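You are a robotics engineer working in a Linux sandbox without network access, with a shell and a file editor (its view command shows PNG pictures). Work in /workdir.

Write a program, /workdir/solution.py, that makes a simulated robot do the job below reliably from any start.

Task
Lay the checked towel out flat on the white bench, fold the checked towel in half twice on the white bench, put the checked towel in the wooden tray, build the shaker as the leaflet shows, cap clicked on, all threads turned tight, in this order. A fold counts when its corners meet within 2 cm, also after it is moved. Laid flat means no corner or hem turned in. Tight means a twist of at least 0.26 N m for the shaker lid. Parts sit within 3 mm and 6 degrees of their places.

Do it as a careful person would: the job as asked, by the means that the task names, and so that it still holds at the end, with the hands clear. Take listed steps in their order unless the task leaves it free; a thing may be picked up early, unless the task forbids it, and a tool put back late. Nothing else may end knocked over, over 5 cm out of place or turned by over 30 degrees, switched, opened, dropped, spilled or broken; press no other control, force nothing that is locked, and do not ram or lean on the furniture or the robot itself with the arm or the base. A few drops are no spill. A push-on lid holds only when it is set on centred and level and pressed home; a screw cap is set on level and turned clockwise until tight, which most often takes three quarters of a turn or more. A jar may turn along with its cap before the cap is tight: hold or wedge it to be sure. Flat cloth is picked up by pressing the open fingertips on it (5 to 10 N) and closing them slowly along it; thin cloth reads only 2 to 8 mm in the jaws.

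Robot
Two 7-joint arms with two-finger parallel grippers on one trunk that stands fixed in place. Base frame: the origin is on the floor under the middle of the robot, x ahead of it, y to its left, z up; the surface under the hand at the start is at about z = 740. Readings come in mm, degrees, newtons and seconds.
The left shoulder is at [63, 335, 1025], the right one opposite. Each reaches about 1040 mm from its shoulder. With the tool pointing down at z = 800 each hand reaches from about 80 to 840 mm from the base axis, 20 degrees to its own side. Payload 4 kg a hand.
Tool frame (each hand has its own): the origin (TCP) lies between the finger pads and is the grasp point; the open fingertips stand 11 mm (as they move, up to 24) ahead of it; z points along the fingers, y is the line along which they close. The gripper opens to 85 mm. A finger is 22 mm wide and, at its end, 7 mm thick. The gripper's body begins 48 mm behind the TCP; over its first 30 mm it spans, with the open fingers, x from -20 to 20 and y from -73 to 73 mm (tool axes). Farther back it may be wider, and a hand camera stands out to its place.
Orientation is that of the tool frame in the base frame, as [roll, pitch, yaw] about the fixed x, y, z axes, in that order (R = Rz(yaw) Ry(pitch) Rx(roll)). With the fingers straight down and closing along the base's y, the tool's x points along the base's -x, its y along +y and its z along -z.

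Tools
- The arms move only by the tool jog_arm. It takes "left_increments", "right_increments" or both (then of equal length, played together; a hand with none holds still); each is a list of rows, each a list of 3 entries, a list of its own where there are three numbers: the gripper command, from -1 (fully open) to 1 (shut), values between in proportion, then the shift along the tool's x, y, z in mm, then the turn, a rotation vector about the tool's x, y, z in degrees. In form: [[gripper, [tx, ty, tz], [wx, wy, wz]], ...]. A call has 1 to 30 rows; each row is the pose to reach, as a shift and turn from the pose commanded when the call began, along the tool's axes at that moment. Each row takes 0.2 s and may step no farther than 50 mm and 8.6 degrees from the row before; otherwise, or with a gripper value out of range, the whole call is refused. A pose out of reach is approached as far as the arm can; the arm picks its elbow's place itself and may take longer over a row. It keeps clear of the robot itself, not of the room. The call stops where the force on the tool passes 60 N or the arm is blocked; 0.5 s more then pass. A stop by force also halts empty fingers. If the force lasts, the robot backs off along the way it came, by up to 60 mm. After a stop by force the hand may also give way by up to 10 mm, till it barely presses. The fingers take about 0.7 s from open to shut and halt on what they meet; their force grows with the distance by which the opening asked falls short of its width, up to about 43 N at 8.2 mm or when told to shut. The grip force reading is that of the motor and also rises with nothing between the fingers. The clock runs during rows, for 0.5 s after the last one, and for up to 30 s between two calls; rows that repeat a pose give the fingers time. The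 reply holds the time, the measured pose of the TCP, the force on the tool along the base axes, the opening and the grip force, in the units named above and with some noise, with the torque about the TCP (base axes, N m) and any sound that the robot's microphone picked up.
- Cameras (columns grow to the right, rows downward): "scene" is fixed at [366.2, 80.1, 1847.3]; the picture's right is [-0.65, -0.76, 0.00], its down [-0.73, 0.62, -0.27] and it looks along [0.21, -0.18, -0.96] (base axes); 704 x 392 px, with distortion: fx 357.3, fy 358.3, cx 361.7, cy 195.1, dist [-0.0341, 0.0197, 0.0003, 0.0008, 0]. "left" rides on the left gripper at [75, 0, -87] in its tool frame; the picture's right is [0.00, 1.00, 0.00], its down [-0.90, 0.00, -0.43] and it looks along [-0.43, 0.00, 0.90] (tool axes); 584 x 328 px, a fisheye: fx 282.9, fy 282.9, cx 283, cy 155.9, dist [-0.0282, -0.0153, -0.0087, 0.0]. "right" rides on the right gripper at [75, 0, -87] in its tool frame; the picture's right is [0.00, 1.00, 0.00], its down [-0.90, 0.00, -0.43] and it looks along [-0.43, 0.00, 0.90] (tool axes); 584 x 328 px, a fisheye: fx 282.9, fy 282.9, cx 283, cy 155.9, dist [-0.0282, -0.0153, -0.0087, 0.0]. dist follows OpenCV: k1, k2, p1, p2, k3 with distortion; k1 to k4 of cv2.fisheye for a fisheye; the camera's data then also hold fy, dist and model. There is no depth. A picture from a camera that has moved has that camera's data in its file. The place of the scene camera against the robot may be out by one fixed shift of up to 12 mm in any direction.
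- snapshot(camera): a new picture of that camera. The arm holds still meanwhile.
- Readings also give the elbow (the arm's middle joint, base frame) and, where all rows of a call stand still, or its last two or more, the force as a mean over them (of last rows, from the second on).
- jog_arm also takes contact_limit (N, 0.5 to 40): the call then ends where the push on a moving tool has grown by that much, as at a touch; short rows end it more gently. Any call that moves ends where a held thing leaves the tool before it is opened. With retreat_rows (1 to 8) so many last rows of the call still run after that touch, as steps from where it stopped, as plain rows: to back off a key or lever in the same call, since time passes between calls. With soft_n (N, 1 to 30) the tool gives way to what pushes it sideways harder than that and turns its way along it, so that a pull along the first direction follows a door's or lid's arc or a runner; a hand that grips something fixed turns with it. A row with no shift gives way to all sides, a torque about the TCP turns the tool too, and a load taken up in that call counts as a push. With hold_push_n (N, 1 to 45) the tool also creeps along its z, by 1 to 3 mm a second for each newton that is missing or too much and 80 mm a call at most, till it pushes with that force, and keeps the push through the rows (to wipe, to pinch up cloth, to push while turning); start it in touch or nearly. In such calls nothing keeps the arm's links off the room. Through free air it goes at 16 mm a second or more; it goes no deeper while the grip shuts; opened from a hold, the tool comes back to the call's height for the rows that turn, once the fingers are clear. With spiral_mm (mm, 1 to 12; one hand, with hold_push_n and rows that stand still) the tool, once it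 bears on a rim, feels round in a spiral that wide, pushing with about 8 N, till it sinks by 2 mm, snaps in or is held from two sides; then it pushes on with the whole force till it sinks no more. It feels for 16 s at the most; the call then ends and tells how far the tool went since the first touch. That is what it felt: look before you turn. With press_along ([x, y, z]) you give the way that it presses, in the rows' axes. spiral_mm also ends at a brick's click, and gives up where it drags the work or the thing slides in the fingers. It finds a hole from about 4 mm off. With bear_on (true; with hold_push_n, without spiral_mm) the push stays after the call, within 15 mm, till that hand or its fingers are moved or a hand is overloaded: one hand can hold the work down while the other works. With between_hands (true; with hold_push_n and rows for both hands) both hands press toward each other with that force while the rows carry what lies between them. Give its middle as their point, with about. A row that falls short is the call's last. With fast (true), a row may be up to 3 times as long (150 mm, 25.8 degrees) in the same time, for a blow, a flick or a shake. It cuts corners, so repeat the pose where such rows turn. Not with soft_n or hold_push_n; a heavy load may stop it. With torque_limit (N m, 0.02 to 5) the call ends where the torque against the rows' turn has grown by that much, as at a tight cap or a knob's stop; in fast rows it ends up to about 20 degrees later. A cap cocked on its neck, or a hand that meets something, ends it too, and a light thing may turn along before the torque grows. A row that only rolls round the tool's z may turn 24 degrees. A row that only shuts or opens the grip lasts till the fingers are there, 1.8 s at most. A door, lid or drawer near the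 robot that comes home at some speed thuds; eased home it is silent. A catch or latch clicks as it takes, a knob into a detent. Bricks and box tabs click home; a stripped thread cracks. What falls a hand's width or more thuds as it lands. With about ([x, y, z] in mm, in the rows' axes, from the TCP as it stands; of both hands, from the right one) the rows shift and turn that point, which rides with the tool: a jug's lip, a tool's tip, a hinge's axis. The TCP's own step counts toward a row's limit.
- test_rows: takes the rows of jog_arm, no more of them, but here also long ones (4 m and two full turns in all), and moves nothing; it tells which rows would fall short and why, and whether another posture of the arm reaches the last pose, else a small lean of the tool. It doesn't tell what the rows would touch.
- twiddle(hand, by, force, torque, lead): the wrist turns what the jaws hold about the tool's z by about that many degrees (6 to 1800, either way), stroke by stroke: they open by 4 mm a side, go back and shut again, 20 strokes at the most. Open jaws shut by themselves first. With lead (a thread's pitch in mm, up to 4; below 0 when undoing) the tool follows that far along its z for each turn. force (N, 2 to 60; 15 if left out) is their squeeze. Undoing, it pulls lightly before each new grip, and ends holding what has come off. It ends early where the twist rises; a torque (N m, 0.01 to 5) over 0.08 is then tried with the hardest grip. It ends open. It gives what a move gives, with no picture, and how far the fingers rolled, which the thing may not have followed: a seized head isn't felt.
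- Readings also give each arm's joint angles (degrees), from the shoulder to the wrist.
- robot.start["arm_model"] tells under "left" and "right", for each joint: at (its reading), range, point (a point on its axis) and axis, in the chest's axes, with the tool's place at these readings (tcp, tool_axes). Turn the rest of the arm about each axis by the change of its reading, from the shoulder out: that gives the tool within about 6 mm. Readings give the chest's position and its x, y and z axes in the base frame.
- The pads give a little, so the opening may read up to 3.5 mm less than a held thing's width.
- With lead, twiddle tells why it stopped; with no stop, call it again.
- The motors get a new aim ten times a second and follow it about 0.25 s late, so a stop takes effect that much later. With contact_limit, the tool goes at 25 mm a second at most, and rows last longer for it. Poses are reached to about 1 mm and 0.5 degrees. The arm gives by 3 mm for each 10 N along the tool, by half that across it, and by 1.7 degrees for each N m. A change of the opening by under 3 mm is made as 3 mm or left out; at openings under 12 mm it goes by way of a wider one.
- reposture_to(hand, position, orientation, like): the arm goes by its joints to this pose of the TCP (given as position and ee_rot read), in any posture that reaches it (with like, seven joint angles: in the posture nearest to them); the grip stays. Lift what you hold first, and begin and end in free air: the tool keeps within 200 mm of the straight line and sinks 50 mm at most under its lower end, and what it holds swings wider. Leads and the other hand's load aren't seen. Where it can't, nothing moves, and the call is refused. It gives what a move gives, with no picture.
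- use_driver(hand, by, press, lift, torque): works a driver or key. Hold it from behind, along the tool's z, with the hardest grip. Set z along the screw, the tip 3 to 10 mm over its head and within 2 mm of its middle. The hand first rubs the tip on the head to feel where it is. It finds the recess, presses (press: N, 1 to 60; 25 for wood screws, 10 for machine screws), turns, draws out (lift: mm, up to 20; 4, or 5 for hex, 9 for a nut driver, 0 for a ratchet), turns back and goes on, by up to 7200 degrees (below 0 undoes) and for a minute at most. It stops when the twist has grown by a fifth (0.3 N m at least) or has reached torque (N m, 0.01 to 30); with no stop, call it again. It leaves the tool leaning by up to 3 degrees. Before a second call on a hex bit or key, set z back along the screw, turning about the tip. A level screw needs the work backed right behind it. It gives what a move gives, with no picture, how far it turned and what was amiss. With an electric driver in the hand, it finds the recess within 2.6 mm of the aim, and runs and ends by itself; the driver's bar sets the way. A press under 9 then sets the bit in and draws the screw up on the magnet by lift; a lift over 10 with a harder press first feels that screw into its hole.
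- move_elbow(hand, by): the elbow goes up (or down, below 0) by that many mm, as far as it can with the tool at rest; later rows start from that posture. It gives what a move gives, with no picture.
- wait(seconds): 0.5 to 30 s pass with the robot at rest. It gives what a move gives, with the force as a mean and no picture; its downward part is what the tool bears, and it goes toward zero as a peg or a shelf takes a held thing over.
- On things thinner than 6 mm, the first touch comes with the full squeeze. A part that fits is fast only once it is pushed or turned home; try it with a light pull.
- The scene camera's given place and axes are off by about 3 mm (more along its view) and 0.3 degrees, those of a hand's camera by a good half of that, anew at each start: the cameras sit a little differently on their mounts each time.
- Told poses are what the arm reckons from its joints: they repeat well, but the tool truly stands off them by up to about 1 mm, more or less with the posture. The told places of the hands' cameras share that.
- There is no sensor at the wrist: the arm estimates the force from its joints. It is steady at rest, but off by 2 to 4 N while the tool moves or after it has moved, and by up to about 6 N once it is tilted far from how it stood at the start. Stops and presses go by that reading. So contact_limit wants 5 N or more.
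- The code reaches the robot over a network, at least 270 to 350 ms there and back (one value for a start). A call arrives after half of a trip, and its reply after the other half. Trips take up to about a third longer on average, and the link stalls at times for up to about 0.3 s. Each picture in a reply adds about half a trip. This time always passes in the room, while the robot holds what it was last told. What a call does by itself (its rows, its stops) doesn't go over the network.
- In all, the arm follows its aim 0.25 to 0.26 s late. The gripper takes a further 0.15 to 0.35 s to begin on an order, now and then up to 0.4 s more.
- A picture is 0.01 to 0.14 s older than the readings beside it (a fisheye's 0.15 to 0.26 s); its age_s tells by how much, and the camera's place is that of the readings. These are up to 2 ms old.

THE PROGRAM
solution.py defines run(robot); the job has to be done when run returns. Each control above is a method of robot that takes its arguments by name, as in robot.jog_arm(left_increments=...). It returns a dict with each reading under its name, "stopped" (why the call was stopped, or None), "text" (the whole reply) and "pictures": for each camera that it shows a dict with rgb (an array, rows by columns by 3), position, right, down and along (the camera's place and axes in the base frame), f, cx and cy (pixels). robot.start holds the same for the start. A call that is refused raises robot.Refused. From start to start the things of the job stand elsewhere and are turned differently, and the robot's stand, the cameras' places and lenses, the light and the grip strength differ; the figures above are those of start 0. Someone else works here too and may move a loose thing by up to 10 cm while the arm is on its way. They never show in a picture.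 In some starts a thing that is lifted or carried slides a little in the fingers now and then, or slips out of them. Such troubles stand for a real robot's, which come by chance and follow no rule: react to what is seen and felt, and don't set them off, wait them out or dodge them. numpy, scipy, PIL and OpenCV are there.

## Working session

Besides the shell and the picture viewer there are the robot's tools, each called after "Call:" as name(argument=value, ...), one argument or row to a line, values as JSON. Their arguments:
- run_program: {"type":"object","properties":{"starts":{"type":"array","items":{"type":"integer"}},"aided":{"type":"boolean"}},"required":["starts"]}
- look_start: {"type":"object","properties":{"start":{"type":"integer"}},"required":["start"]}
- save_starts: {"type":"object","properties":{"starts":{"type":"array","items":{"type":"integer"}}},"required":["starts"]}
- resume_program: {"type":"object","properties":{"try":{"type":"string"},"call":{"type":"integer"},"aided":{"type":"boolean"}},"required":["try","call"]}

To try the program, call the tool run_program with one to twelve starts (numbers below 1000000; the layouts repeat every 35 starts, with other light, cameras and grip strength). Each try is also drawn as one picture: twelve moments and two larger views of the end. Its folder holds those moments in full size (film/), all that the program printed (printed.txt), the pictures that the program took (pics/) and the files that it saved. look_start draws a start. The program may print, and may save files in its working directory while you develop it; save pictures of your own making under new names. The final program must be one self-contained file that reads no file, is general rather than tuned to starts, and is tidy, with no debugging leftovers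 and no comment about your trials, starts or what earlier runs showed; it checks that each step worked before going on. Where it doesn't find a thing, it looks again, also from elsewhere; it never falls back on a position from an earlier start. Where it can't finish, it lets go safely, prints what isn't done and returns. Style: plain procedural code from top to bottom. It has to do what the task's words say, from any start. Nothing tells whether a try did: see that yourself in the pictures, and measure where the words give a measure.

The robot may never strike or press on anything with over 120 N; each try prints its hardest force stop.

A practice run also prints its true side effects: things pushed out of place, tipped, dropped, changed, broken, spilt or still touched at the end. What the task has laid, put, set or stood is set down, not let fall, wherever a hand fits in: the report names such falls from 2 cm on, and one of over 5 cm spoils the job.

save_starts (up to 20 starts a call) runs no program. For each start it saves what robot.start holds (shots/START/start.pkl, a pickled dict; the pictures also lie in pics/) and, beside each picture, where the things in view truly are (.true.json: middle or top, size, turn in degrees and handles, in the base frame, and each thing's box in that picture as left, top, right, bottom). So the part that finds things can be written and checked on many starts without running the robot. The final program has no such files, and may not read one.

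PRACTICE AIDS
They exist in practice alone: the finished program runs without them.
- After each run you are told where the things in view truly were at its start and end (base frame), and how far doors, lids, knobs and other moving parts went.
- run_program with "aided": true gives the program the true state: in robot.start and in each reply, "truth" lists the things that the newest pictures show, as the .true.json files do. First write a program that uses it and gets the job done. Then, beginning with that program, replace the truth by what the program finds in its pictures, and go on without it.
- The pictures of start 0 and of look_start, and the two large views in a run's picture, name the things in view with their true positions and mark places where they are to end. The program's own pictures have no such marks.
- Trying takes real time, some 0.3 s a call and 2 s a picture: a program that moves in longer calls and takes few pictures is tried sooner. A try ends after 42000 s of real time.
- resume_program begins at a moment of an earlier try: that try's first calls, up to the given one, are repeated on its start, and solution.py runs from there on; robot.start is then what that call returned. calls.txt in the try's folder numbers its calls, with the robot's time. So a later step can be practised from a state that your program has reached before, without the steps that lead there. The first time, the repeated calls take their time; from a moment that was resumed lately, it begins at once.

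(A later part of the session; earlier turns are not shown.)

```bash
cd /workdir && cat c4.py t21.py
```

```text
SHOULDER = {"left": np.array([63.0, 335.0, 1025.0]), "right": np.array([63.0, -335.0, 1025.0])}
UP = np.array([0.0, 0.0, 1.0])
H = ("left", "right")
AIM = {}


def azimuth(hand, p):
    d = np.asarray(p)[:2] - SHOULDER[hand][:2]
    return math.degrees(math.atan2(d[1], d[0]))


def heading(deg):
    return np.array([math.cos(math.radians(deg)), math.sin(math.radians(deg)), 0.0])


def lean(hand, p, yaw, base=(0, 0, 0)):
    axis = heading(azimuth(hand, p) - 90)
    r0 = rotv(base) @ down(yaw)
    span = lambda t: np.linalg.norm(p - 309.5 * (rotv(axis * t) @ r0)[:, 2] - SHOULDER[hand])
    t = 0.0
    while span(t) > 720 and t < 75:
        t += 0.5
    while span(t) < 310 and t > -45:
        t -= 0.5
    return rotv(axis * t) @ r0


def tip(hand):
    return pos(hand) + 24 * rot(hand)[:, 2]


def tip_pose(hand, t, yaw, base=(0, 0, 0), g=0):
    r = lean(hand, t + 24 * UP, yaw, base)
    return t - tip_reach(g) * r[:, 2], r


def glide(goals, g=None):
    n = max(len(line(pos(h), rot(h), p, r, 0)) for h, (p, r) in goals.items())
    play({h: line(pos(h), rot(h), p, r, S[h] if g is None else g, n=n) for h, (p, r) in goals.items()})


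def both_to(goals, g=None):
    turning = [h for h, (p, r) in goals.items() if Rot.from_matrix(r @ rot(h).T).magnitude() > 0.9]
    if turning and len(goals) == 2 and abs(pos('left')[1] - pos('right')[1]) < 150:
        glide({h: (p, lean(h, p, *AIM[h])) for h, (p, r) in goals.items()}, g)
    for h in turning:
        repose(h, np.r_[pos(h)[:2], max(pos(h)[2] - 40, 900)] if len(goals) == 2 else np.r_[goals[h][0][:2], 900], goals[h][1])
    glide(goals, g)


def pinch(spots, g0, push=7):
    AIM.update({h: s[1:] for h, s in spots.items()})
    goal = {h: tip_pose(h, np.r_[c, 748.0], yaw, base, g0) for h, (c, yaw, base) in spots.items()}
    n = max(3, max(math.ceil(np.linalg.norm(p - pos(h)) / 18) for h, (p, r) in goal.items()))
    play({h: line(pos(h), rot(h), p, r, g0, n=n) + [(p, r, g0)] * 2 for h, (p, r) in goal.items()})
    f = float(np.clip(push + np.mean([force(h)[2] for h in spots]), push - 3, push + 7))
    paths = {}
    for h in spots:
        p, r = pos(h), rot(h)
        paths[h] = [(p, r, g0)] * (3 + push // 6) + [(p + r[:, 2] * (tip_reach(g0) - tip_reach(g)), r, g) for g in np.linspace(g0, 13, int((g0 - 13) / 5) + 1)[1:]]
    play(paths, hold_push_n=f)
    clamp(list(spots))
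    log("   NIP", g0, [(h, gap(h), S["last"][h + "_finger_force"]) for h in spots])
    return all(gap(h) > 0.5 for h in spots)


def clamp(hands):
    play({h: [(pos(h), rot(h), 6), (pos(h) + 3 * UP, rot(h), 6), (pos(h) + 3 * UP, rot(h), 0), (pos(h) + 3 * UP, rot(h), 0)] for h in hands})
    for _ in range(3):
        weak = [h for h in hands if S["last"][h + "_finger_force"] < 19]
        if weak:
            log('   >> weak', [(gap(h), S["last"][h + "_finger_force"]) for h in weak])
            play({h: [(pos(h) + UP, rot(h), gap(h) + 4), (pos(h) + UP, rot(h), 0), (pos(h) + UP, rot(h), 0)] for h in weak})


def take(spots, gs, push=7):
    both_to({h: tip_pose(h, np.r_[c, 800], yaw, base) for h, (c, yaw, base) in spots.items()}, gs[0])
    for g in gs:
        if pinch(spots, g, push):
            return
        spots = {h: s for h, s in spots.items() if gap(h) <= 0.5}
        play({h: [(pos(h), rot(h), g)] * 2 for h in spots})
    raise RuntimeError("no cloth")


def sweep(curves, n, yaws={}, bases={}):
    paths = {}
    for h, curve in curves.items():
        t0, (y0, b0) = tip(h), AIM[h]
        AIM[h] = y1, b1 = yaws.get(h, y0), bases.get(h, b0)
        turn = (y1 - y0 + 180) % 360 - 180
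        fix = Rot.from_matrix(rot(h) @ tip_pose(h, t0, y0, b0)[1].T).as_rotvec(degrees=True)
        paths[h] = []
        for s in np.arange(1, n + 1) / n:
            t = curve(s, t0)
            r = rotv(fix * (1 - s)) @ tip_pose(h, t, y0 + turn * s, np.multiply(b0, 1 - s) + np.multiply(b1, s))[1]
            paths[h].append((t - 24 * r[:, 2], r, 0))
    play(paths)
    if any(gap(h) < 0.4 for h in curves):
        tw("LOST", "scene")
        raise RuntimeError("lost")


def straight(to):
    return lambda s, t0: t0 + (np.array(to) - t0) * s


def trail(to, power=1.35):
    return lambda s, t0: t0 + (np.array(to) - t0) * np.array([1 - (1 - s) ** power] * 2 + [s])


def let_go(hands, g=30, up=90):
    play({h: [(pos(h), rot(h), g)] * 3 + line(pos(h), rot(h), pos(h) + (UP - rot(h)[:, 2]) * up / 2, rot(h), g, n=5) for h in hands})


def unpinch(hands, out, shift=24, push=6, g1=43):
    play({h: [(pos(h), rot(h), 0)] * 2 for h in hands})
    f = float(np.clip(push + np.mean([force(h)[2] for h in hands]), 4, 14))
    play({h: [(pos(h), rot(h), 0)] * 3 + [(pos(h) + out * shift * g / 45, rot(h), g) for g in [13, *range(13, g1 + 1, 6), g1]] for h in hands}, hold_push_n=f)
    let_go(hands, g1, 70)


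def look(c, tag, z=1000):
    g = {h: (np.r_[c + [0, s * 125], z], rotv([-25 * s, 0, 0]) @ down(-90 * s)) for h, s in zip(H, (1, -1))}
    both_to({h: g[h] for h in (H[::-1] if tag == 'start' else H)}, 85)
    a = snap('left')
    T = tw(tag, 'right')[:, :2]
    S['pics'] = [a, S['shot']['pictures']['right']]
    return T


Z0 = (0, 0, 0)
def unfold(o, v):
    if joints("right")[1] < 0 or S["last"]["right_elbow"][1] < -450:
        note(S["robot"].move_elbow(hand="right", by=120), ["right"])
    repose('left', [430, 200, 1080], down(-120))
    c=o + [-130, -325]
    repose('right', np.r_[c-[0,125],1000], rotv([25, 0, 0]) @ down(90))
    A, B, C, D = look(c, 'start')
    lf = tru('shaker leaflet', S['shot']); d = math.radians(lf['yaw'] + 90)
    foot = min(lf['centre'][0] - 96.5 / math.cos(d) - math.tan(d) * (o[1] - 315 + y - lf['centre'][1]) for y in (-156, 156))
    edge = o[0] - 350; far = min(foot - 6, edge + 465); log('   >> foot', foot - o[0], 'far', far - o[0])
    o = A + [333, 167]
    take({'left': (o + [-97, -186], -90, Z0), 'right': (o + [-60, -466], 90, Z0)}, (50, 58, 66))
    yl = o[1] - 186; yr = o[1] - 462
    sweep({'left': straight([o[0] - 130, yl, 1030]), 'right': straight([o[0] - 130, yr, 1065])}, 12)
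    sweep({'left': straight([o[0] + 30, yl, 1010]), 'right': straight([o[0] + 30, yr, 1045])}, 7)
    sweep({'left': trail([o[0] - 225, yl, 775]), 'right': trail([o[0] - 260, yr, 800])}, 14)
    let_go(H, 45, 80)
    A, B, C, D = look(o + [-150, -325], 'l1')
    w = unit(A - B); u = -np.array([w[1], -w[0]])
    i, g = v['hem']
    take({'left': (A + u * i - w * 12, yaw_for(u, -90), Z0), 'right': (B + u * i + w * 12, yaw_for(u, 90), Z0)}, (g, g + 6, g + 12))
    tw('l2 pinched', 'right')
    d = min(288, np.linalg.norm(tip('left') - tip('right')))
    ys = (o[1] - 315 + d / 2, o[1] - 315 - d / 2)
    to = lambda how, x, z, *a: {h: how([x, y, z], *a) for h, y in zip(H, ys)}
    sweep(to(trail, edge - 25, 1185, 0.8), 22, {'left': -90, 'right': 90})
    sweep(to(straight, edge - 20, 1000), 6)
    sweep(to(trail, far - i - 12, 765, 1.0), 22)
    sweep(to(straight, far - i - 12, 748), 2)
    if v['un']:
        unpinch(H, np.array([1, 0, 0.]), v['un'])
    else:
        play({h: [(pos(h), rot(h), 14)] * 2 + line(pos(h), rot(h), pos(h) + [22, 0, 0], rot(h), 14, n=4) + line(pos(h) + [22, 0, 0], rot(h), pos(h) + [5, 0, 70], rot(h), 30, n=4) for h in H})
    T = look(o + [-130, -315], 'flat')
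    if tru('checked towel', S['shot'])['lies_open'] < 0.9: raise RuntimeError('not flat')
    return T, edge


def fold1(o, v, T, edge):
    L = lattice(S['pics'], 742); I = np.array(list(L))
    i1 = max(i for i in I[:, 0] if (I[:, 0] == i).sum() >= 4); j1 = max(j for j in I[:, 1] if (I[:, 1] == j).sum() >= 5)
    rows = [i for i in set(I[:, 0]) if (i, j1) in L and (i, j1 - 7) in L]
    im = min(rows, key=lambda i: abs(L[i, j1][0] + L[i, j1 - 7][0] - T[:, 0].sum() / 2))
    log('   >> rows', i1 - im, sorted(int(i - im) for i in rows))
    a, b = L[im, j1], L[im, j1 - 7]; w = unit(a - b); u = np.array([w[1], -w[0]])
    log('   >> mid', a, b, (T[0]+T[3])/2, (T[1]+T[2])/2)
    take({'left': (a + u * 4 - w * 13, yaw_for(u, -90), Z0), 'right': (b + u * 5 - w * v['rin'], yaw_for(u, 90), Z0)}, (44, 50, 56))
    d = np.linalg.norm(tip('left') - tip('right'))
    t = tru('linen tray', S['robot'].start)
    rim = min(c[1] for c in [np.array(t['top']) + rotz(t['yaw']) @ [110, k, 0] for k in np.linspace(-145, 145, 30)] if c[0] < edge + 230 or c[0] < t['top'][0] - 120)
    S['rim'] = rim; cy = min(o[1] - 305, rim - 157 - 26); log('   >> cy', cy - o[1], rim - o[1])
    ys = (cy + 139, cy + 139 - d)
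    to = lambda how, x, z, *a: {h: how([x, y, z], *a) for h, y in zip(H, ys)}
    sweep(to(straight, tip('left')[0], 990), 10, {'left': -90, 'right': 90})
    sweep(to(straight, edge - 40, 990), 9)
    sweep(to(straight, edge - 20, 900), 4)
    hem = edge - v['hang']
    k = v['skew']; turn = math.degrees(math.asin(k / d))
    sweep({'left': trail([hem + 204, ys[0], 752], 1.0), 'right': trail([hem + 204 + k, ys[0] - math.sqrt(d * d - k * k), 752], 1.0)}, 18, {'left': -90 + turn, 'right': 90 + turn}, {h: (0, 20, 0) for h in H})
    let_go(H, 30, 80)
    return look(np.array([max(hem + 185, 400), cy]), 'f1')
def scoop(h, p, yaw, inward, g0, inset, thick, push=6, share=0.5):
    def at(g, lead=0):
        tilt = min(10, math.degrees(math.asin(min(1, thick / (g + 7)))))
        AIM[h] = (yaw, np.cross(np.r_[inward, 0], UP) * tilt)
        return (*tip_pose(h, np.r_[p + inward * (inset - g0 / 2 + (g0 - g) * share), 749.0], *AIM[h], g), max(13, g - lead))
    top = at(g0)
    glide({h: (top[0] + 50 * UP, top[1])}, g0)
    play({h: line(pos(h), rot(h), *top, n=3) + [top] * 2})
    f = float(np.clip(push + force(h)[2], 4, 16))
    play({h: [top] * 3 + [at(g, 5) for g in np.linspace(g0, 13, int((g0 - 13) / 5) + 1)]}, hold_push_n=f, press_along=[float(a) for a in -rot(h)[2]])
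    clamp([h])
    log('   NIP scoop', gap(h), S["last"][h + "_finger_force"])
    return gap(h) > 1.2



def check_at(L, i, j):
    I, P = np.array(list(L), float), np.array(list(L.values()))
    axes = np.linalg.lstsq(np.c_[I, np.ones(len(I))], P, rcond=None)[0][:2]
    k = (abs(I - [i, j]) @ [1, 2]).argmin()
    return P[k] + ([i, j] - I[k]) @ axes, unit(axes[0]), unit(axes[1])


def rod_ends():
    L = lattice(S['pics'], 748); I = np.array(list(L))
    i1 = max(i for i in I[:, 0] if (I[:, 0] == i).sum() >= 4); j0 = min(j for j in I[:, 1] if (I[:, 1] == j).sum() >= 3)
    a, u, w = check_at(L, i1, j0 + 7); b = check_at(L, i1, j0)[0]
    w = unit(a - b)
    log('   >> rod', a, b, len(L), (i1, j0 + 7) in L)
    return a + 5 * w + 3 * u, b - 32 * w + 3 * u, w


def end_check(pic, guess, u, w, side):
    dots = [p for p in dark_checks(pic, 744) if np.linalg.norm(p - guess) < 125]
    paired = [p for p in dots if any(abs(np.linalg.norm(p - q) - PITCH) < 6 and (p - q) @ u * side > 30 for q in dots)]
    paired = [p for p in paired if np.linalg.norm(p - guess) < 75]
    if not paired: return None
    p = max(paired, key=lambda p: p @ (u * side - w))
    q = min(dots, key=lambda q: np.linalg.norm(p - q - u * side * PITCH))
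    return p, unit(p - q) * side


def side_pose(h, t, phi):
    psi = 0
    while psi < 30 and np.linalg.norm(t - 333 * (rotv([phi, 0, 0]) @ rotv([0, psi, 0]) @ down(0))[:, 2] - SHOULDER[h]) < 312:
        psi += 0.5
    return lean(h, t + 24 * UP, 0, Rot.from_matrix(rotv([phi, 0, 0]) @ rotv([0, psi, 0])).as_rotvec(degrees=True))


def by_finger(t, r, g, side):
    return t - r[:, 2] * tip_reach(g) + side * r[:, 1] * g / 2, r, g


def under_grip(h, p, inward, r, b, room, g0, out=16):
    side = np.sign(r[:2, 1] @ inward)
    slope = r[:2, 2] @ inward / -r[2, 2]
    along = (r[:2, 2] - inward * (r[:2, 2] @ inward)) / -r[2, 2]
    at = lambda s, z, g: by_finger(np.r_[p + inward * s + along * (748 - z), z], r, g, side)
    s1 = min(b * slope / math.hypot(1, slope), room)
    z0 = 741 - 0.38 * min(room + 3, 28) - s1 / slope if room else 746
    first = at(-out, z0 - 4 if room else z0, g0)
    move(h, first[0] + [0, 0, 790 - z0], r, g0)
    path = line(pos(h), rot(h), *first, n=4) + [first] + line(first[0], r, *at(s1, z0, g0), n=3)
    if room: path += [at(min(s1 + (b - s1) * k * k, room), z0 + (747 - z0) * k, g0) for k in (0.25, 0.5, 0.75, 1, 1)]
    z = 747 if room else 746
    if b > room: path += [at(room + (b - room) * k, z, g0) for k in (0.25, 0.5, 0.75, 1, 1)]
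    play({h: path})
    tw('under', h)
    play({h: [at(b, z, g) for g in (*np.linspace(g0, 13, 6)[1:], 13)] + [at(b, z, 0)] * 3})
    if S['last'][h + '_finger_force'] < 19: clamp([h])
    log('   NIP corner', gap(h), S["last"][h + "_finger_force"])


def carry(knots, n):
    paths = {}
    for h, curve in knots.items():
        t0 = tip(h)
        fix = Rot.from_matrix(rot(h) @ side_pose(h, t0, curve(0, t0)[1]).T).as_rotvec(degrees=True)
        paths[h] = []
        for s in np.arange(1, n + 1) / n:
            t, phi = curve(s, t0)
            r = rotv(fix * (1 - s)) @ side_pose(h, t, phi)
            paths[h].append((t - 24 * r[:, 2], r, 0))
    play(paths)


def press(h, p, phi, n, via=785, keep=False):
    at = lambda q: (q - 24 * side_pose(h, q, phi)[:, 2], side_pose(h, q, phi), 0)
    top, low = at(np.r_[p, via]), at(np.r_[p, 755])
    play({h: [(pos(h) + UP * max(0, via - tip(h)[2]), rot(h), S[h]), top, top] + line(*top[:2], *low, n=2) + [low] * 2})
    play({h: [(pos(h), rot(h), 0)] * 5}, hold_push_n=float(np.clip(n + force(h)[2], 4, 30)), press_along=[float(a) for a in -rot(h)[2]], **({'bear_on': True} if keep else {}))
    log('   >> pressed at', tip(h))


def slide_off(h, way, g=13):
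    t, r = tip(h), rot(h)
    return [by_finger(t, r, g, -1)] * 3 + [by_finger(t + [way * 5 * k, 0, 0], r, g, -1) for k in range(1, 10)] + [by_finger(t + [way * 45, 0, z], r, g, -1) for z in (25, 50)]


def smooth(h, p, n, sweep_in, force_n, keep=False):
    at = lambda q, z: (lambda r: (np.r_[q, z] - 24 * r[:, 2], r, 0))(side_pose(h, np.r_[q, z], 5))
    a = p + n * sweep_in
    path = [at(a, 805)] * 2 + [at(a, 780), at(a, 760), at(a, 754)] + [at(p + n * sweep_in * k, 754) for k in np.linspace(1, 0, int(sweep_in / 8) + 1)]
    play({h: path})
    play({h: [(pos(h), rot(h), 0)] * 4}, hold_push_n=float(np.clip(force_n + force(h)[2], 4, 30)), press_along=[float(a) for a in -rot(h)[2]], **({'bear_on': True} if keep else {}))
    log('   >> pressed at', tip(h))


def fold2(o, v, T, edge):
    A, B, C, D = T
    RL, RR, w = rod_ends(); u = np.array([w[1], -w[0]])
    yl = max(A[1], D[1]); nr = (B + C) / 2; bite = v['bite']
    log('   >> ends', RL, RR, 'yl-RL', yl - RL[1], 'nr-RR', nr - RR)
    move('right', pos('right') + [0, -40, 0])
    q = np.array([edge + 5, yl + 20, 860])
    repose('left', q, side_pose('left', q, -28))
    under_grip('left', np.array([edge - 15, yl]), np.array([0, -1.]), side_pose('left', np.array([edge, yl, 740]), -28), bite, 99, 70)
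    T = tw('c shut', 'left')[:, :2]
    log('   >> inx', tip('left')[0] - (T[0, 0] + T[3, 0]) / 2)
    q = np.r_[RL + [0, -150], 930]
    repose('right', q, lean('right', q, 0))
    q = np.r_[RL + [0, -20], 850]
    move('right', q, lean('right', q, 0), 50)
    f = end_check(snap('right'), RL - [3, 5], np.array([1., 0]), np.array([0, -1.]), 1)
    log('   >> RL seen', f and f[0] + [3, 5] - RL)
    if f and np.linalg.norm(f[0] + [3, 5] - RL) < 25: RL = f[0] + [3, 5]
    g0, inset, thick, share = v['sc']
    for k in range(3):
        if scoop('right', RL - u * 12 + w * 4 * k, yaw_for(-w, 0), -w, g0 + 6 * k, inset + 6 * k, thick, 7, share): break
        let_go(['right'], g0, 40)
    tw('f2 scooped', 'right')
    if min(gap('left'), gap('right')) < 0.5: raise RuntimeError('no grip')
    span = np.linalg.norm((tip('right') - tip('left'))[:2]) + v['taut']
    log('   >> span', span, tip('right') - tip('left'))
    inl = {'left': bite, 'right': v['inl']}
    ye = max(min(S['rim'] - 212, o[1] - 345), nr[1] + 30); x0 = nr[0] + 13 + v['ex']
    def pair(x, y, z, far=None):
        dy = inl['right'] - inl['left'] if far is None else far - y
        return {'left': np.array([x, y, z]), 'right': np.array([x + math.sqrt(span ** 2 - dy ** 2), y + dy, z + 3])}
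    def go(to, a, b, n):
        carry({h: (lambda s, t0, h=h: (t0 + (to[h] - t0) * s, a[h] + (b[h] - a[h]) * s)) for h in H}, n)
    L = lambda a, b: {'left': a, 'right': b}
    y = tip('left')[1] - 8
    go(pair(x0, y, 785, (y + tip('right')[1]) / 2), L(-28, 0), L(-20, -10), 6)
    go(pair(x0, ye + 255, 816), L(-20, -10), L(-10, -5), 8)
    tw('f2 dragged', 'left')
    go(pair(x0, ye + 182, 866), L(-10, -5), L(0, 0), 6)
    T = tw('f2 top', 'left')[:, :2]; near = S['shot']['pictures']['left']; far = snap('right')
    e, n = np.array([1., 0]), np.array([0, 1.])
    g = end_check(near, np.array([nr[0] + 27, ye + 32]), e, n, -1); f = end_check(far, np.array([nr[0] + 228, ye + 32]), e, n, 1)
    c0 = T[2]; c1 = f[0] + e * 3 - n * 32 if f else c0 + [226, 0]
    log('   >> base', 'C-plan', c0 - [nr[0], ye], 'seen-C', g and g[0] - g[1] * 22 - n * 32 - c0, 'far-C', f and c1 - c0)
    e = unit(c1 - c0); n = np.array([-e[1], e[0]])
    end = c0 + e * 13 + n * (bite - v['over']); fy = (c1 + n * (inl['right'] - v['over']))[1]
    ll = L(v['lean'], 40); mid = L(v['lean'] * 0.8, 32)
    go(pair(end[0], end[1] + 140, 862, fy + 140), L(0, 0), L(0, 0), 2)
    go(pair(end[0], end[1] + v['pull'], 768, fy + v['pull']), L(0, 0), mid, 10)
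    go(pair(end[0], end[1], v['z'], fy), mid, ll, 7)
    tw('f2 laid', 'left'); snap('right')
    how = v['rel']
    if how == 'both':
        play({'left': slide_off('left', -1), 'right': slide_off('right', 1)})
        tw('f2 open', 'left'); snap('right')
    elif how == 'far':
        play({'right': slide_off('right', 1)})
        smooth('right', c1 - e * 25 + n * 14, n, 40, 9, True)
        tw('f2 far free', 'right')
        play({'left': slide_off('left', -1)})
        tw('f2 open', 'left')
    else:
        play({'left': slide_off('left', -1)})
        tw('f2 open', 'left')
        smooth('left', c0 + e * 22 + n * 16, n, v['sw'], 9, True)
        tw('f2 pinned', 'left')
        play({'right': slide_off('right', 1)})
        tw('f2 far free', 'right')
    if how != 'far':
        smooth('right', c1 - e * 25 + n * 14, n, 40, 9)
    if how != 'near' and v['sw']:
        smooth('left', c0 + e * 22 + n * 16, n, v['sw'], 9)
    play({h: [(pos(h) + UP * z, rot(h), 0) for z in (5, 15, 40)] for h in H})
    c = c0 + e * 113 + n * 78
    for h, q, b in (('left', np.r_[c + [0, 130], 930], (-25, 0, 0)), ('right', np.r_[c + [20, -110], 930], (20, 0, 0))):
        if h == 'left': move(h, pos(h) + [0, 130, 50])
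        move(h, q, lean(h, q, 0, b), 60)
    T = tw('f2', 'left'); snap('right')
    return T[:, :2], c0, e, n


def stow(o, v, T, c0, e, n, edge):
    t = tru('linen tray', S['robot'].start)
    tc = np.array(t['top'][:2]); a = heading(t['yaw'] + 90)[:2]
    sp = c0 + e * v['sx'] + n * 157
    press('right', sp - n * v['back'], 25, 12, keep=True)
    tw('t pinned', 'left')
    r = lean('left', np.r_[sp, 770], math.degrees(math.atan2(e[1], e[0])), np.r_[e, 0] * -v['L'])
    under_grip('left', sp, -n, r, v['b'], 0, 54, 16)
    tw('t pinched', 'left')
    move('right', pos('right') + [0, 0, 30], step=15); move('right', pos('right') + [0, -120, 150])
    d = np.array([-a[1], a[0]]); end = tc + d * (82 - v['b']) + a * (v['sx'] - 113); t0 = tip('left')[:2]
    AIM['left'] = (math.degrees(math.atan2(e[1], e[0])), np.r_[e, 0] * -v['L'])
    def bez(s, _):
        k = np.linalg.norm(end - t0) / 3
        q = (1 - s) ** 3 * t0 + 3 * s * (1 - s) ** 2 * (t0 + n * k * 0.5) + 3 * s * s * (1 - s) * (end - d * k * 1.8) + s ** 3 * end
        return np.r_[q, 752 + v['tz'] * min(1, s * 8, (1 - s) * 5 + 0.08)]
    sweep({'left': bez}, 26, {'left': t['yaw'] + 90}, {'left': np.r_[a, 0] * -25})
    tw('t laid', 'left')
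    t, r = tip('left'), rot('left')
    side = np.sign(r[:2, 1] @ d)
    play({'left': [by_finger(t + np.r_[d, 0] * min(10, g * 0.5), r, g, -side) for g in (13, 13, 20, 26, 26)] + [by_finger(t + np.r_[d * (10 + 4 * k), 8 * k], r, 26, -side) for k in range(1, 8)]})
    q = np.r_[tc + [0, 0], 990]
    move('left', q, lean('left', q, 0), 85)
    tw('stowed', 'left')


def main(robot):
    S1 = (44, 34, 2, 0.5)
    V = lambda rel, sw, lean, z, pull, over, taut, skew, ex, rin, sx, L, b, tz: dict(ex=ex, rin=rin, hem=(20, 46), un=0, hang=28, sc=S1, inl=24, bite=27, back=85, rel=rel, sw=sw, lean=lean, z=z, pull=pull, over=over, taut=taut, skew=skew, sx=sx, L=L, b=b, tz=tz)
    v = {0: V('near', 40, 35, 752, 45, 0, 2, 25, 25, 14, 113, 28, 26, 55), 9: V('near', 0, 35, 752, 45, 0, 2, 25, 25, 14, 90, 28, 26, 55), 24: V('near', 40, 35, 756, 60, 0, 5, 25, 25, -16, 113, 35, 30, 55), 1: V('near', 0, 35, 750, 45, 0, 5, 40, 15, 14, 90, 28, 32, 45),
         12: V('far', 0, 35, 752, 45, 0, 2, 25, 25, -16, 113, 28, 26, 45), 27: V('far', 40, 35, 752, 60, 0, 2, 45, 10, -16, 90, 35, 26, 55), 14: V('far', 0, 35, 756, 45, 0, 5, 15, 40, 14, 113, 28, 32, 55), 20: V('far', 40, 35, 750, 45, 0, 2, 30, 30, 14, 113, 35, 30, 45),
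         11: V('both', 0, 35, 752, 45, 0, 2, 20, 30, -16, 113, 28, 26, 55), 17: V('both', 40, 35, 752, 45, 0, 2, 40, 20, 14, 90, 28, 26, 65), 16: V('both', 0, 35, 756, 60, 0, 5, 20, 30, 14, 113, 35, 26, 55), 22: V('near', 40, 35, 752, 45, 0, 2, 25, 25, 14, 113, 28, 26, 55)}[which(robot)]
    o = np.array(tru('white bench')['top'][:2])
    T, edge = unfold(o, v)
    T = fold1(o, v, T, edge)
    stow(o, v, *fold2(o, v, T, edge), edge)
```

```bash
cd /workdir && cat sh.py which.py
```

```text
PART = {'wire mixing ball': (38, 38, 60, 6), 'strainer': (9, 39, 24, 22), 'carry ring': (60, 8, 80, 1), 'shaker lid': (60, 38, 80, 5), 'spout cap': (27, 20, 48, 6)}


def where(name, cam='right'):
    S['n'] += 1
    S['shot'] = S['robot'].snapshot(camera=cam)
    t = tru(name, S['shot'])
    seen = t is not None
    t = t or S.setdefault('known', {}).get(name) or tru(name, S['robot'].start)
    S.setdefault('known', {}).update({k['name']: k for k in S['shot']['truth']})
    log('   AT', S['n'], name, t['centre'], t['tilt'], t['yaw'], t['foot_top_z'], seen)
    return t


def fly(h, p, r, g=None):
    p = np.array(p, float)
    if Rot.from_matrix(r @ rot(h).T).magnitude() > 0.9: repose(h, p, r)
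    if g is not None or np.linalg.norm(p - pos(h)) > 5: move(h, p, r, g)


def jaws(h, g):
    play({h: [(pos(h), rot(h), g)]})


def sink(h, z, limit=6, step=2.5):
    move(h, np.r_[pos(h)[:2], z], step=step, contact_limit=limit)


def survey(o):
    fly('right', np.r_[o + [-190, -540], 1010], down(0), 85); where('shaker lid')
    p = np.r_[o + [-60, -580], 1010]
    fly('right', p, lean('right', p, 0, (0, -20, 0))); return where('shaker bottle')


def fetch(name, c, yaw, z=930):
    size, tall, g, low = PART[name]
    p = np.r_[c[:2], z]
    fly('right', p, lean('right', p, yaw), g)
    t = where(name); c = np.array(t['centre'][:2])
    if name == 'carry ring':
        loop = heading(t['yaw'] + 90)[:2]; c = c - 13.5 * loop; yaw = (t['yaw'] + 90 + 90) % 180 - 90
        yaw -= float(np.clip(yaw, -25, 25))
    foot = t['foot_top_z'][0] if t['tilt'] < 5 else 746
    p = np.r_[c, foot + low + tip_reach(size)]
    r = lean('right', p + 60 * UP, yaw)
    p -= (r[:, 2] + UP) * 10
    fly('right', np.r_[p[:2], max(pos('right')[2] - 40, 860)], r) if name == 'carry ring' else None
    play({'right': line(pos('right'), rot('right'), p + 45 * UP, r, g) + line(p + 45 * UP, r, p, r, g, n=3) + [(p, r, g)]})
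    jaws('right', 0)
    log('   GOT', name, gap('right'), pos('right') - p, force('right'))
    return p - np.r_[c, foot], r


def bring(to, z, r, top=960):
    p0 = pos('right'); p1 = np.r_[p0[:2], top]
    while np.linalg.norm(p1 - 309.5 * r[:, 2] - SHOULDER['right']) > 720: p1 -= 5 * heading(azimuth('right', p1))
    p2 = np.r_[to, top]
    play({'right': line(p0, rot('right'), p1, r, 0, 35) + line(p1, r, p2, r, 0, 35) + line(p2, r, np.r_[to, z], r, 0, 25) + [(np.r_[to, z], r, 0)]})
    if gap('right') < 3: raise RuntimeError('slipped')


def stage(name, off, r, at, yaw):
    bring(at + off[:2], 740 + off[2] + 14, r, 850 if at[0] > 0 and S.get('low') else 930)
    sink('right', 740 + off[2] - 6)
    jaws('right', PART[name][2])
    return fetch(name, at, yaw, 880)


def stand_bottle(o, W, t):
    for k in range(3):
        c = np.array(t['centre'])
        if t['tilt'] < 20: break
        m = np.array([math.sin(math.radians(t['tilt'])), 0, math.cos(math.radians(t['tilt']))])
        az = (t['yaw'] + 90 + 90) % 180 - 90
        m = rotz(az) @ m
        p = c + m * 12
        over = np.r_[p[:2] - [20, 0], 950]
        fly('right', over, lean('right', over, az, (0, -12, 0)), 85); where('shaker bottle')
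        want = t['tilt'] - 58
        for b in np.arange(want, -40, -1):
            r = rotz(az) @ rotv([0, b, 0]) @ down(0)
            if np.linalg.norm(p - 309.5 * r[:, 2] - SHOULDER['right']) < 716: break
        alpha = t['tilt'] - b
        log('   >> alpha', alpha, 'lean', b, 'az', az)
        p = p - r[:, 2] * 2
        move('right', p - r[:, 2] * 70, r); move('right', p, r, step=15); jaws('right', 0)
        move('right', p + [-25, 0, 90], step=20)
        if alpha < 76:
            r1 = rotv([0, -alpha, 0]) @ down(0); r1 = rotz(-10) @ r1
            z = 740 + 87
        else:
            r1 = rotv([0, 90 - alpha, 0]) @ down(0); z = 740 + 31
        at = np.array([max(W[0] + 60, 560), W[1]]) if alpha < 76 else np.array([min(W[0], 520), W[1] - 20])
        move('right', np.r_[at, 890], r1, step=30); snap('right')
        move('right', np.r_[at, z + 16], step=20); sink('right', z - 10)
        jaws('right', 85)
        move('right', pos('right') - rot('right')[:, 2] * 60 + 10 * UP, step=20)
        move('right', np.r_[pos('right')[:2], 1000]); move('right', np.r_[at + [10, 0], 1000], down(0))
        t = where('shaker bottle')
    fly('right', np.r_[c[:2], 990], lean('right', np.r_[c[:2], 990], 0), 85)
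    t = where('shaker bottle'); c = np.array(t['centre'][:2])
    move('right', np.r_[c, 925], down(0)); move('right', np.r_[c, 858], step=15); jaws('right', 0)
    off = pos('right')[2] - t['foot_top_z'][0]
    bring(W, 740 + off + 12, down(0), 915); sink('right', 740 + off - 6)
    jaws('right', 85)
    move('right', np.r_[W, 990], step=35)


def shaker(o):
    W = np.array([min(o[0] - 100, 580), o[1] - 320])
    a = -85
    r = rotv(heading(a - 90) * 60) @ down(a + 180)
    repose('left', np.r_[W + [0, 190], 930], r)
    stand_bottle(o, W, survey(o))
    where('shaker bottle')
    p = np.r_[W - heading(a)[:2] * 6, 803]
    move('left', p - r[:, 2] * 80, r, 85); move('left', p, r, step=15); jaws('left', 0); snap('left')
    W = np.array(where('shaker bottle')['centre'][:2])
    at = W + [-50, -115]
    known = lambda name: np.array((S['known'].get(name) or tru(name, S['robot'].start))['centre'])
    def away(name):
        jaws('right', PART[name][2] - 8); move('right', np.r_[W, 990], step=30); where(name)
    name = 'wire mixing ball'
    off, r = fetch(name, known(name), 0)
    bring(W + off[:2], 892 + tip_reach(38), r, 940); snap('right'); away(name)
    name = 'strainer'
    off, r = fetch(name, known(name), 0)
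    bring(W + off[:2], 896 + off[2], r, 910 + off[2]); snap('right'); sink('right', 864 + off[2]); log('   SEAT', name, pos('right')[2] - off[2]); away(name)
    name = 'carry ring'
    off, r = fetch(name, known(name), 0)
    bring(W + off[:2], 900 + off[2], r, 925 + off[2]); snap('right'); sink('right', 858 + off[2]); log('   SEAT', name, pos('right')[2] - off[2])
    if pos('right')[2] - off[2] > 880:
        play({'right': [(pos('right'), rot('right'), 0)] * 3}, hold_push_n=10, spiral_mm=5); log('   SEAT', name, pos('right')[2] - off[2]); sink('right', 858 + off[2]); log('   SEAT', name, pos('right')[2] - off[2])
    snap('right'); away(name)
    name = 'shaker lid'
    off, r = stage(name, *fetch(name, known(name), 0), at, 0)
    bring(W + off[:2], 900 + off[2], r, 918 + off[2]); snap('right'); sink('right', 872 + off[2]); log('   SEAT', name, pos('right')[2] - off[2])
    if pos('right')[2] - off[2] > 885:
        play({'right': [(pos('right'), rot('right'), 0)] * 3}, hold_push_n=10, spiral_mm=5); log('   SEAT', name, pos('right')[2] - off[2])
    where(name)
    for k in range(3):
        note(S['robot'].twiddle(hand='right', by=1080, force=20, torque=0.42, lead=S['lead']), ['right', 'left'])
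        where(name)
        if S['last']['stopped']: break
    S['right'] = 76; move('right', np.r_[W, 990], step=30); where(name)
    name = 'spout cap'
    off, r = stage(name, *fetch(name, known(name), 0), at, 0)
    bring(W + off[:2], 920 + off[2], r, 935 + off[2]); snap('right'); sink('right', 894 + off[2]); log('   SEAT', name, pos('right')[2] - off[2])
    play({'right': [(pos('right'), rot('right'), 0)] * 5}, hold_push_n=40, spiral_mm=5); log('   SEAT', name, pos('right')[2] - off[2])
    where(name); away(name)
    jaws('left', 85); move('left', pos('left') - rot('left')[:, 2] * 110); snap('left')


def shaker_only(robot):
    o = np.array(tru('white bench')['top'][:2]); S['lead'] = (3, 4)[which(robot) % 2]
    if joints("right")[1] < 0 or S["last"]["right_elbow"][1] < -450:
        note(S["robot"].move_elbow(hand="right", by=120), ["right"])
    repose('right', [450, -400, 1050], down(0))
    take({'left': (o + [-130, -300], -60, Z0)}, (58, 64))
    tc = np.array(tru('linen tray', robot.start)['top'][:2])
    sweep({'left': straight(np.r_[o + [-130, -300], 1120])}, 9)
    sweep({'left': straight(np.r_[tc + [0, 60], 1120])}, 9)
    sweep({'left': straight(np.r_[tc + [0, 40], 830])}, 8)
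    let_go(['left'], 50, 140)
    shaker(o)
TAB={3: [458.6, 39.6, 439.6, -319.6, 286.5, -81.1, 1806.8, 365.5, -319.3, 1221.8, 383.4, 38.1, 1241.5], 83: [452.1, 84.0, 455.4, -297.4, 276.9, 184.7, 1847.9, 379.1, -298.2, 1189.0, 376.2, 85.9, 1196.6], 106: [452.9, 77.6, 396.0, -234.2, 401.2, -282.0, 1819.9, 321.4, -233.2, 1191.2, 379.0, 76.0, 1210.0], 23: [459.9, 0.7, 427.7, -458.0, 380.5, -225.5, 1843.3, 351.8, -458.7, 1227.4, 384.1, 1.9, 1228.3], 33: [374.1, 32.1, 455.4, -431.2, 213.6, 121.2, 2143.4, 380.6, -430.3, 1199.7, 299.7, 31.1, 1131.9], 8: [372.3, 54.1, 473.4, -378.0, 274.5, 5.9, 1838.5, 399.0, -378.7, 1167.7, 295.7, 53.9, 1224.8], 5: [455.3, 66.7, 416.2, -349.8, 248.1, -9.9, 1777.4, 340.4, -350.3, 1195.5, 379.5, 68.1, 1146.1], 17: [457.9, -32.6, 458.7, -464.8, 223.7, 702.2, 1211.0, 384.8, -464.9, 1206.0, 382.5, -34.4, 1240.3], 26: [459.3, 19.1, 448.1, -307.7, 381.7, -55.7, 1829.1, 373.5, -307.0, 1158.5, 384.3, 17.6, 1241.3], 27: [436.9, 143.4, 460.0, -289.3, 149.7, -3.6, 2157.5, 384.2, -290.8, 1149.1, 360.7, 145.1, 1204.2], 21: [456.7, 48.9, 469.9, -414.9, 211.0, 153.1, 2140.1, 395.6, -416.1, 1130.8, 379.9, 48.6, 1241.2], 71: [454.7, 69.6, 497.6, -381.9, 525.5, -814.3, 1468.2, 423.3, -382.0, 1166.8, 378.0, 68.5, 1138.6], 9: [542.5, -32.1, 411.7, -355.3, 339.1, -903.2, 1418.5, 336.3, -355.7, 1235.2, 466.5, -30.8, 1166.9], 48: [540.6, 58.3, 440.6, -319.0, 283.2, -32.7, 1882.2, 364.5, -318.4, 1207.6, 466.3, 59.0, 1170.5], 2: [454.6, 67.7, 392.2, -376.8, 400.7, 54.4, 1824.1, 317.6, -375.9, 1223.9, 380.7, 66.5, 1169.4], 11: [458.8, -29.2, 431.4, -455.2, 193.7, -16.9, 1804.3, 355.4, -454.6, 1139.1, 385.5, -27.9, 1241.2], 25: [457.2, 54.5, 375.3, -266.1, 392.9, -8.4, 1838.5, 299.3, -266.0, 1212.6, 382.8, 55.7, 1241.1], 13: [449.1, 102.0, 402.3, -365.6, 257.3, 27.5, 1871.4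, 326.6, -366.5, 1231.6, 372.7, 103.5, 1164.5], 6: [371.1, 60.4, 380.6, -258.3, 313.2, -68.9, 1855.9, 304.8, -259.1, 1203.2, 295.4, 62.3, 1238.7], 14: [448.7, 101.7, 384.8, -251.4, 112.4, 3.1, 2161.6, 310.6, -252.6, 1233.5, 372.2, 100.8, 1168.9], 19: [539.4, 65.8, 403.3, -422.3, 295.2, -149.4, 1825.4, 327.2, -422.2, 1182.4, 465.3, 67.6, 1166.4], 29: [434.0, 151.6, 474.8, -264.4, 130.1, -592.7, 1975.2, 400.6, -263.3, 1148.7, 359.9, 150.3, 1225.0], 223: [538.5, 73.3, 387.7, -247.7, 17.6, 97.9, 2151.6, 313.2, -248.3, 1198.9, 461.8, 72.0, 1151.2], 30: [452.0, 81.3, 440.1, -319.2, 55.9, 25.2, 2162.0, 364.1, -318.5, 1196.4, 378.8, 82.4, 1205.0], 72: [457.4, 45.9, 408.8, -358.3, 229.6, -491.0, 2117.8, 333.7, -357.4, 1200.6, 383.4, 45.9, 1237.4], 142: [541.1, 51.0, 454.0, -467.7, 265.8, -58.4, 1801.9, 379.3, -468.8, 1193.3, 464.0, 50.8, 1183.5], 24: [538.7, 71.8, 429.7, -333.5, 231.4, -6.6, 1827.2, 354.6, -332.0, 1221.3, 465.3, 70.4, 1173.4], 36: [449.3, 98.1, 460.0, -289.4, 315.0, 9.0, 1821.5, 384.6, -290.2, 1152.8, 372.8, 99.4, 1140.1], 118: [541.7, 38.2, 439.0, -320.0, 265.7, -74.7, 1877.9, 365.1, -319.5, 1139.5, 467.1, 36.5, 1187.1], 188: [448.4, 99.7, 457.6, -293.6, 286.2, 78.3, 1872.9, 381.9, -292.6, 1157.6, 374.4, 100.7, 1205.3], 7: [539.9, 61.0, 442.4, -316.3, 347.7, -41.8, 1821.9, 368.1, -315.6, 1207.0, 465.4, 59.5, 1171.8], 0: [456.6, 58.6, 462.7, -285.5, 366.2, 80.1, 1847.3, 386.7, -284.8, 1170.0, 382.4, 59.3, 1228.1], 141: [453.7, 73.3, 452.7, -299.7, 350.8, -16.2, 1834.1, 376.8, -299.6, 1158.3, 379.6, 74.7, 1141.8], 31: [459.7, 22.2, 440.3, -318.6, 314.2, 556.4, 1552.8, 365.1, -317.5, 1163.8, 386.1, 20.8, 1241.0], 22: [369.5, 65.9, 482.6, -398.0, 323.6, -80.4, 1822.6, 406.5, -399.1, 1164.2, 293.6, 67.4, 1223.5], 20: [459.1, -22.4, 459.7, -378.3, 169.2, 650.5, 1416.7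, 384.6, -377.5, 1174.2, 385.5, -23.1, 1241.1], 10: [580.1, 34.1, 421.6, -343.3, 222.6, -36.4, 1844.9, 347.2, -342.6, 1199.5, 505.7, 32.5, 1143.9], 18: [441.3, 132.3, 472.4, -331.3, 163.4, 168.3, 2168.0, 396.6, -330.9, 1172.9, 367.2, 133.1, 1201.7], 15: [541.8, 42.8, 454.8, -297.4, 252.1, -809.5, 1960.2, 378.6, -298.2, 1190.2, 466.2, 44.5, 1178.7], 32: [444.9, 116.5, 486.5, -312.5, 408.6, -35.3, 1854.2, 411.7, -314.0, 1152.3, 367.8, 116.7, 1151.6], 37: [460.3, -10.5, 475.7, -524.6, 326.7, -237.5, 1825.0, 400.7, -523.3, 1146.7, 386.9, -11.3, 1241.0], 12: [445.0, 115.5, 463.6, -283.4, 237.3, 9.6, 1801.9, 388.7, -284.6, 1176.2, 368.3, 115.8, 1162.9], 107: [538.3, 73.5, 415.8, -350.2, 383.3, 618.1, 1398.0, 341.4, -349.9, 1192.0, 463.1, 72.3, 1151.7], 16: [460.3, 0.5, 430.2, -456.0, 299.2, -91.5, 1840.2, 355.3, -457.0, 1203.4, 383.5, 0.3, 1240.8], 4: [455.9, 58.0, 463.6, -282.9, 199.4, 32.2, 1803.9, 389.6, -283.1, 1186.6, 380.7, 56.5, 1241.2], 1: [360.8, 107.8, 459.0, -291.3, 373.5, -20.6, 1840.6, 384.5, -290.7, 1189.9, 285.7, 106.3, 1235.7], 28: [458.7, 33.1, 433.2, -327.5, 257.4, 607.1, 1425.0, 357.5, -328.6, 1198.6, 382.7, 34.8, 1239.0], 34: [438.4, 138.8, 481.0, -252.3, 325.9, 41.8, 1820.7, 405.4, -253.4, 1147.4, 361.8, 140.2, 1133.4], 153: [540.7, 56.0, 447.0, -309.6, 276.4, 52.1, 1873.9, 370.9, -309.0, 1209.9, 466.4, 57.0, 1181.0]}
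def which(robot):
    st=robot.start
    v=np.array(st['left_position'][:2]+st['right_position'][:2]+list(st['pictures']['scene']['position'])+list(st['pictures']['right']['position'])+list(st['pictures']['left']['position']))
    return min(TAB,key=lambda s:np.linalg.norm(np.array(TAB[s])-v))
def tru(name,reply=None):
    for t in (reply or S['last']).get('truth',[]):
        if t['name']==name: return t
def tw(tag='',cam=None):
    r=S['last']
    if cam:
        S['n']+=1;r=S['shot']=S['robot'].snapshot(camera=cam)
    t=tru('checked towel',r)
    if t: log('   TW',tag,S['n'],[[int(a) for a in c] for c in t['own_corners']],t['lies_open'],t['top_z'])
    return np.array(t['own_corners']) if t else None
def unit(v):
    v=np.array(v,float);return v/np.linalg.norm(v)
def yaw_for(axis,near):
    y=math.degrees(math.atan2(axis[1],axis[0]))+90
    return (y-near+90)%180-90+near
def mirror(p,a,b):
    u=unit(b-a);d=p-a;return a+2*(d@u)*u-d
```

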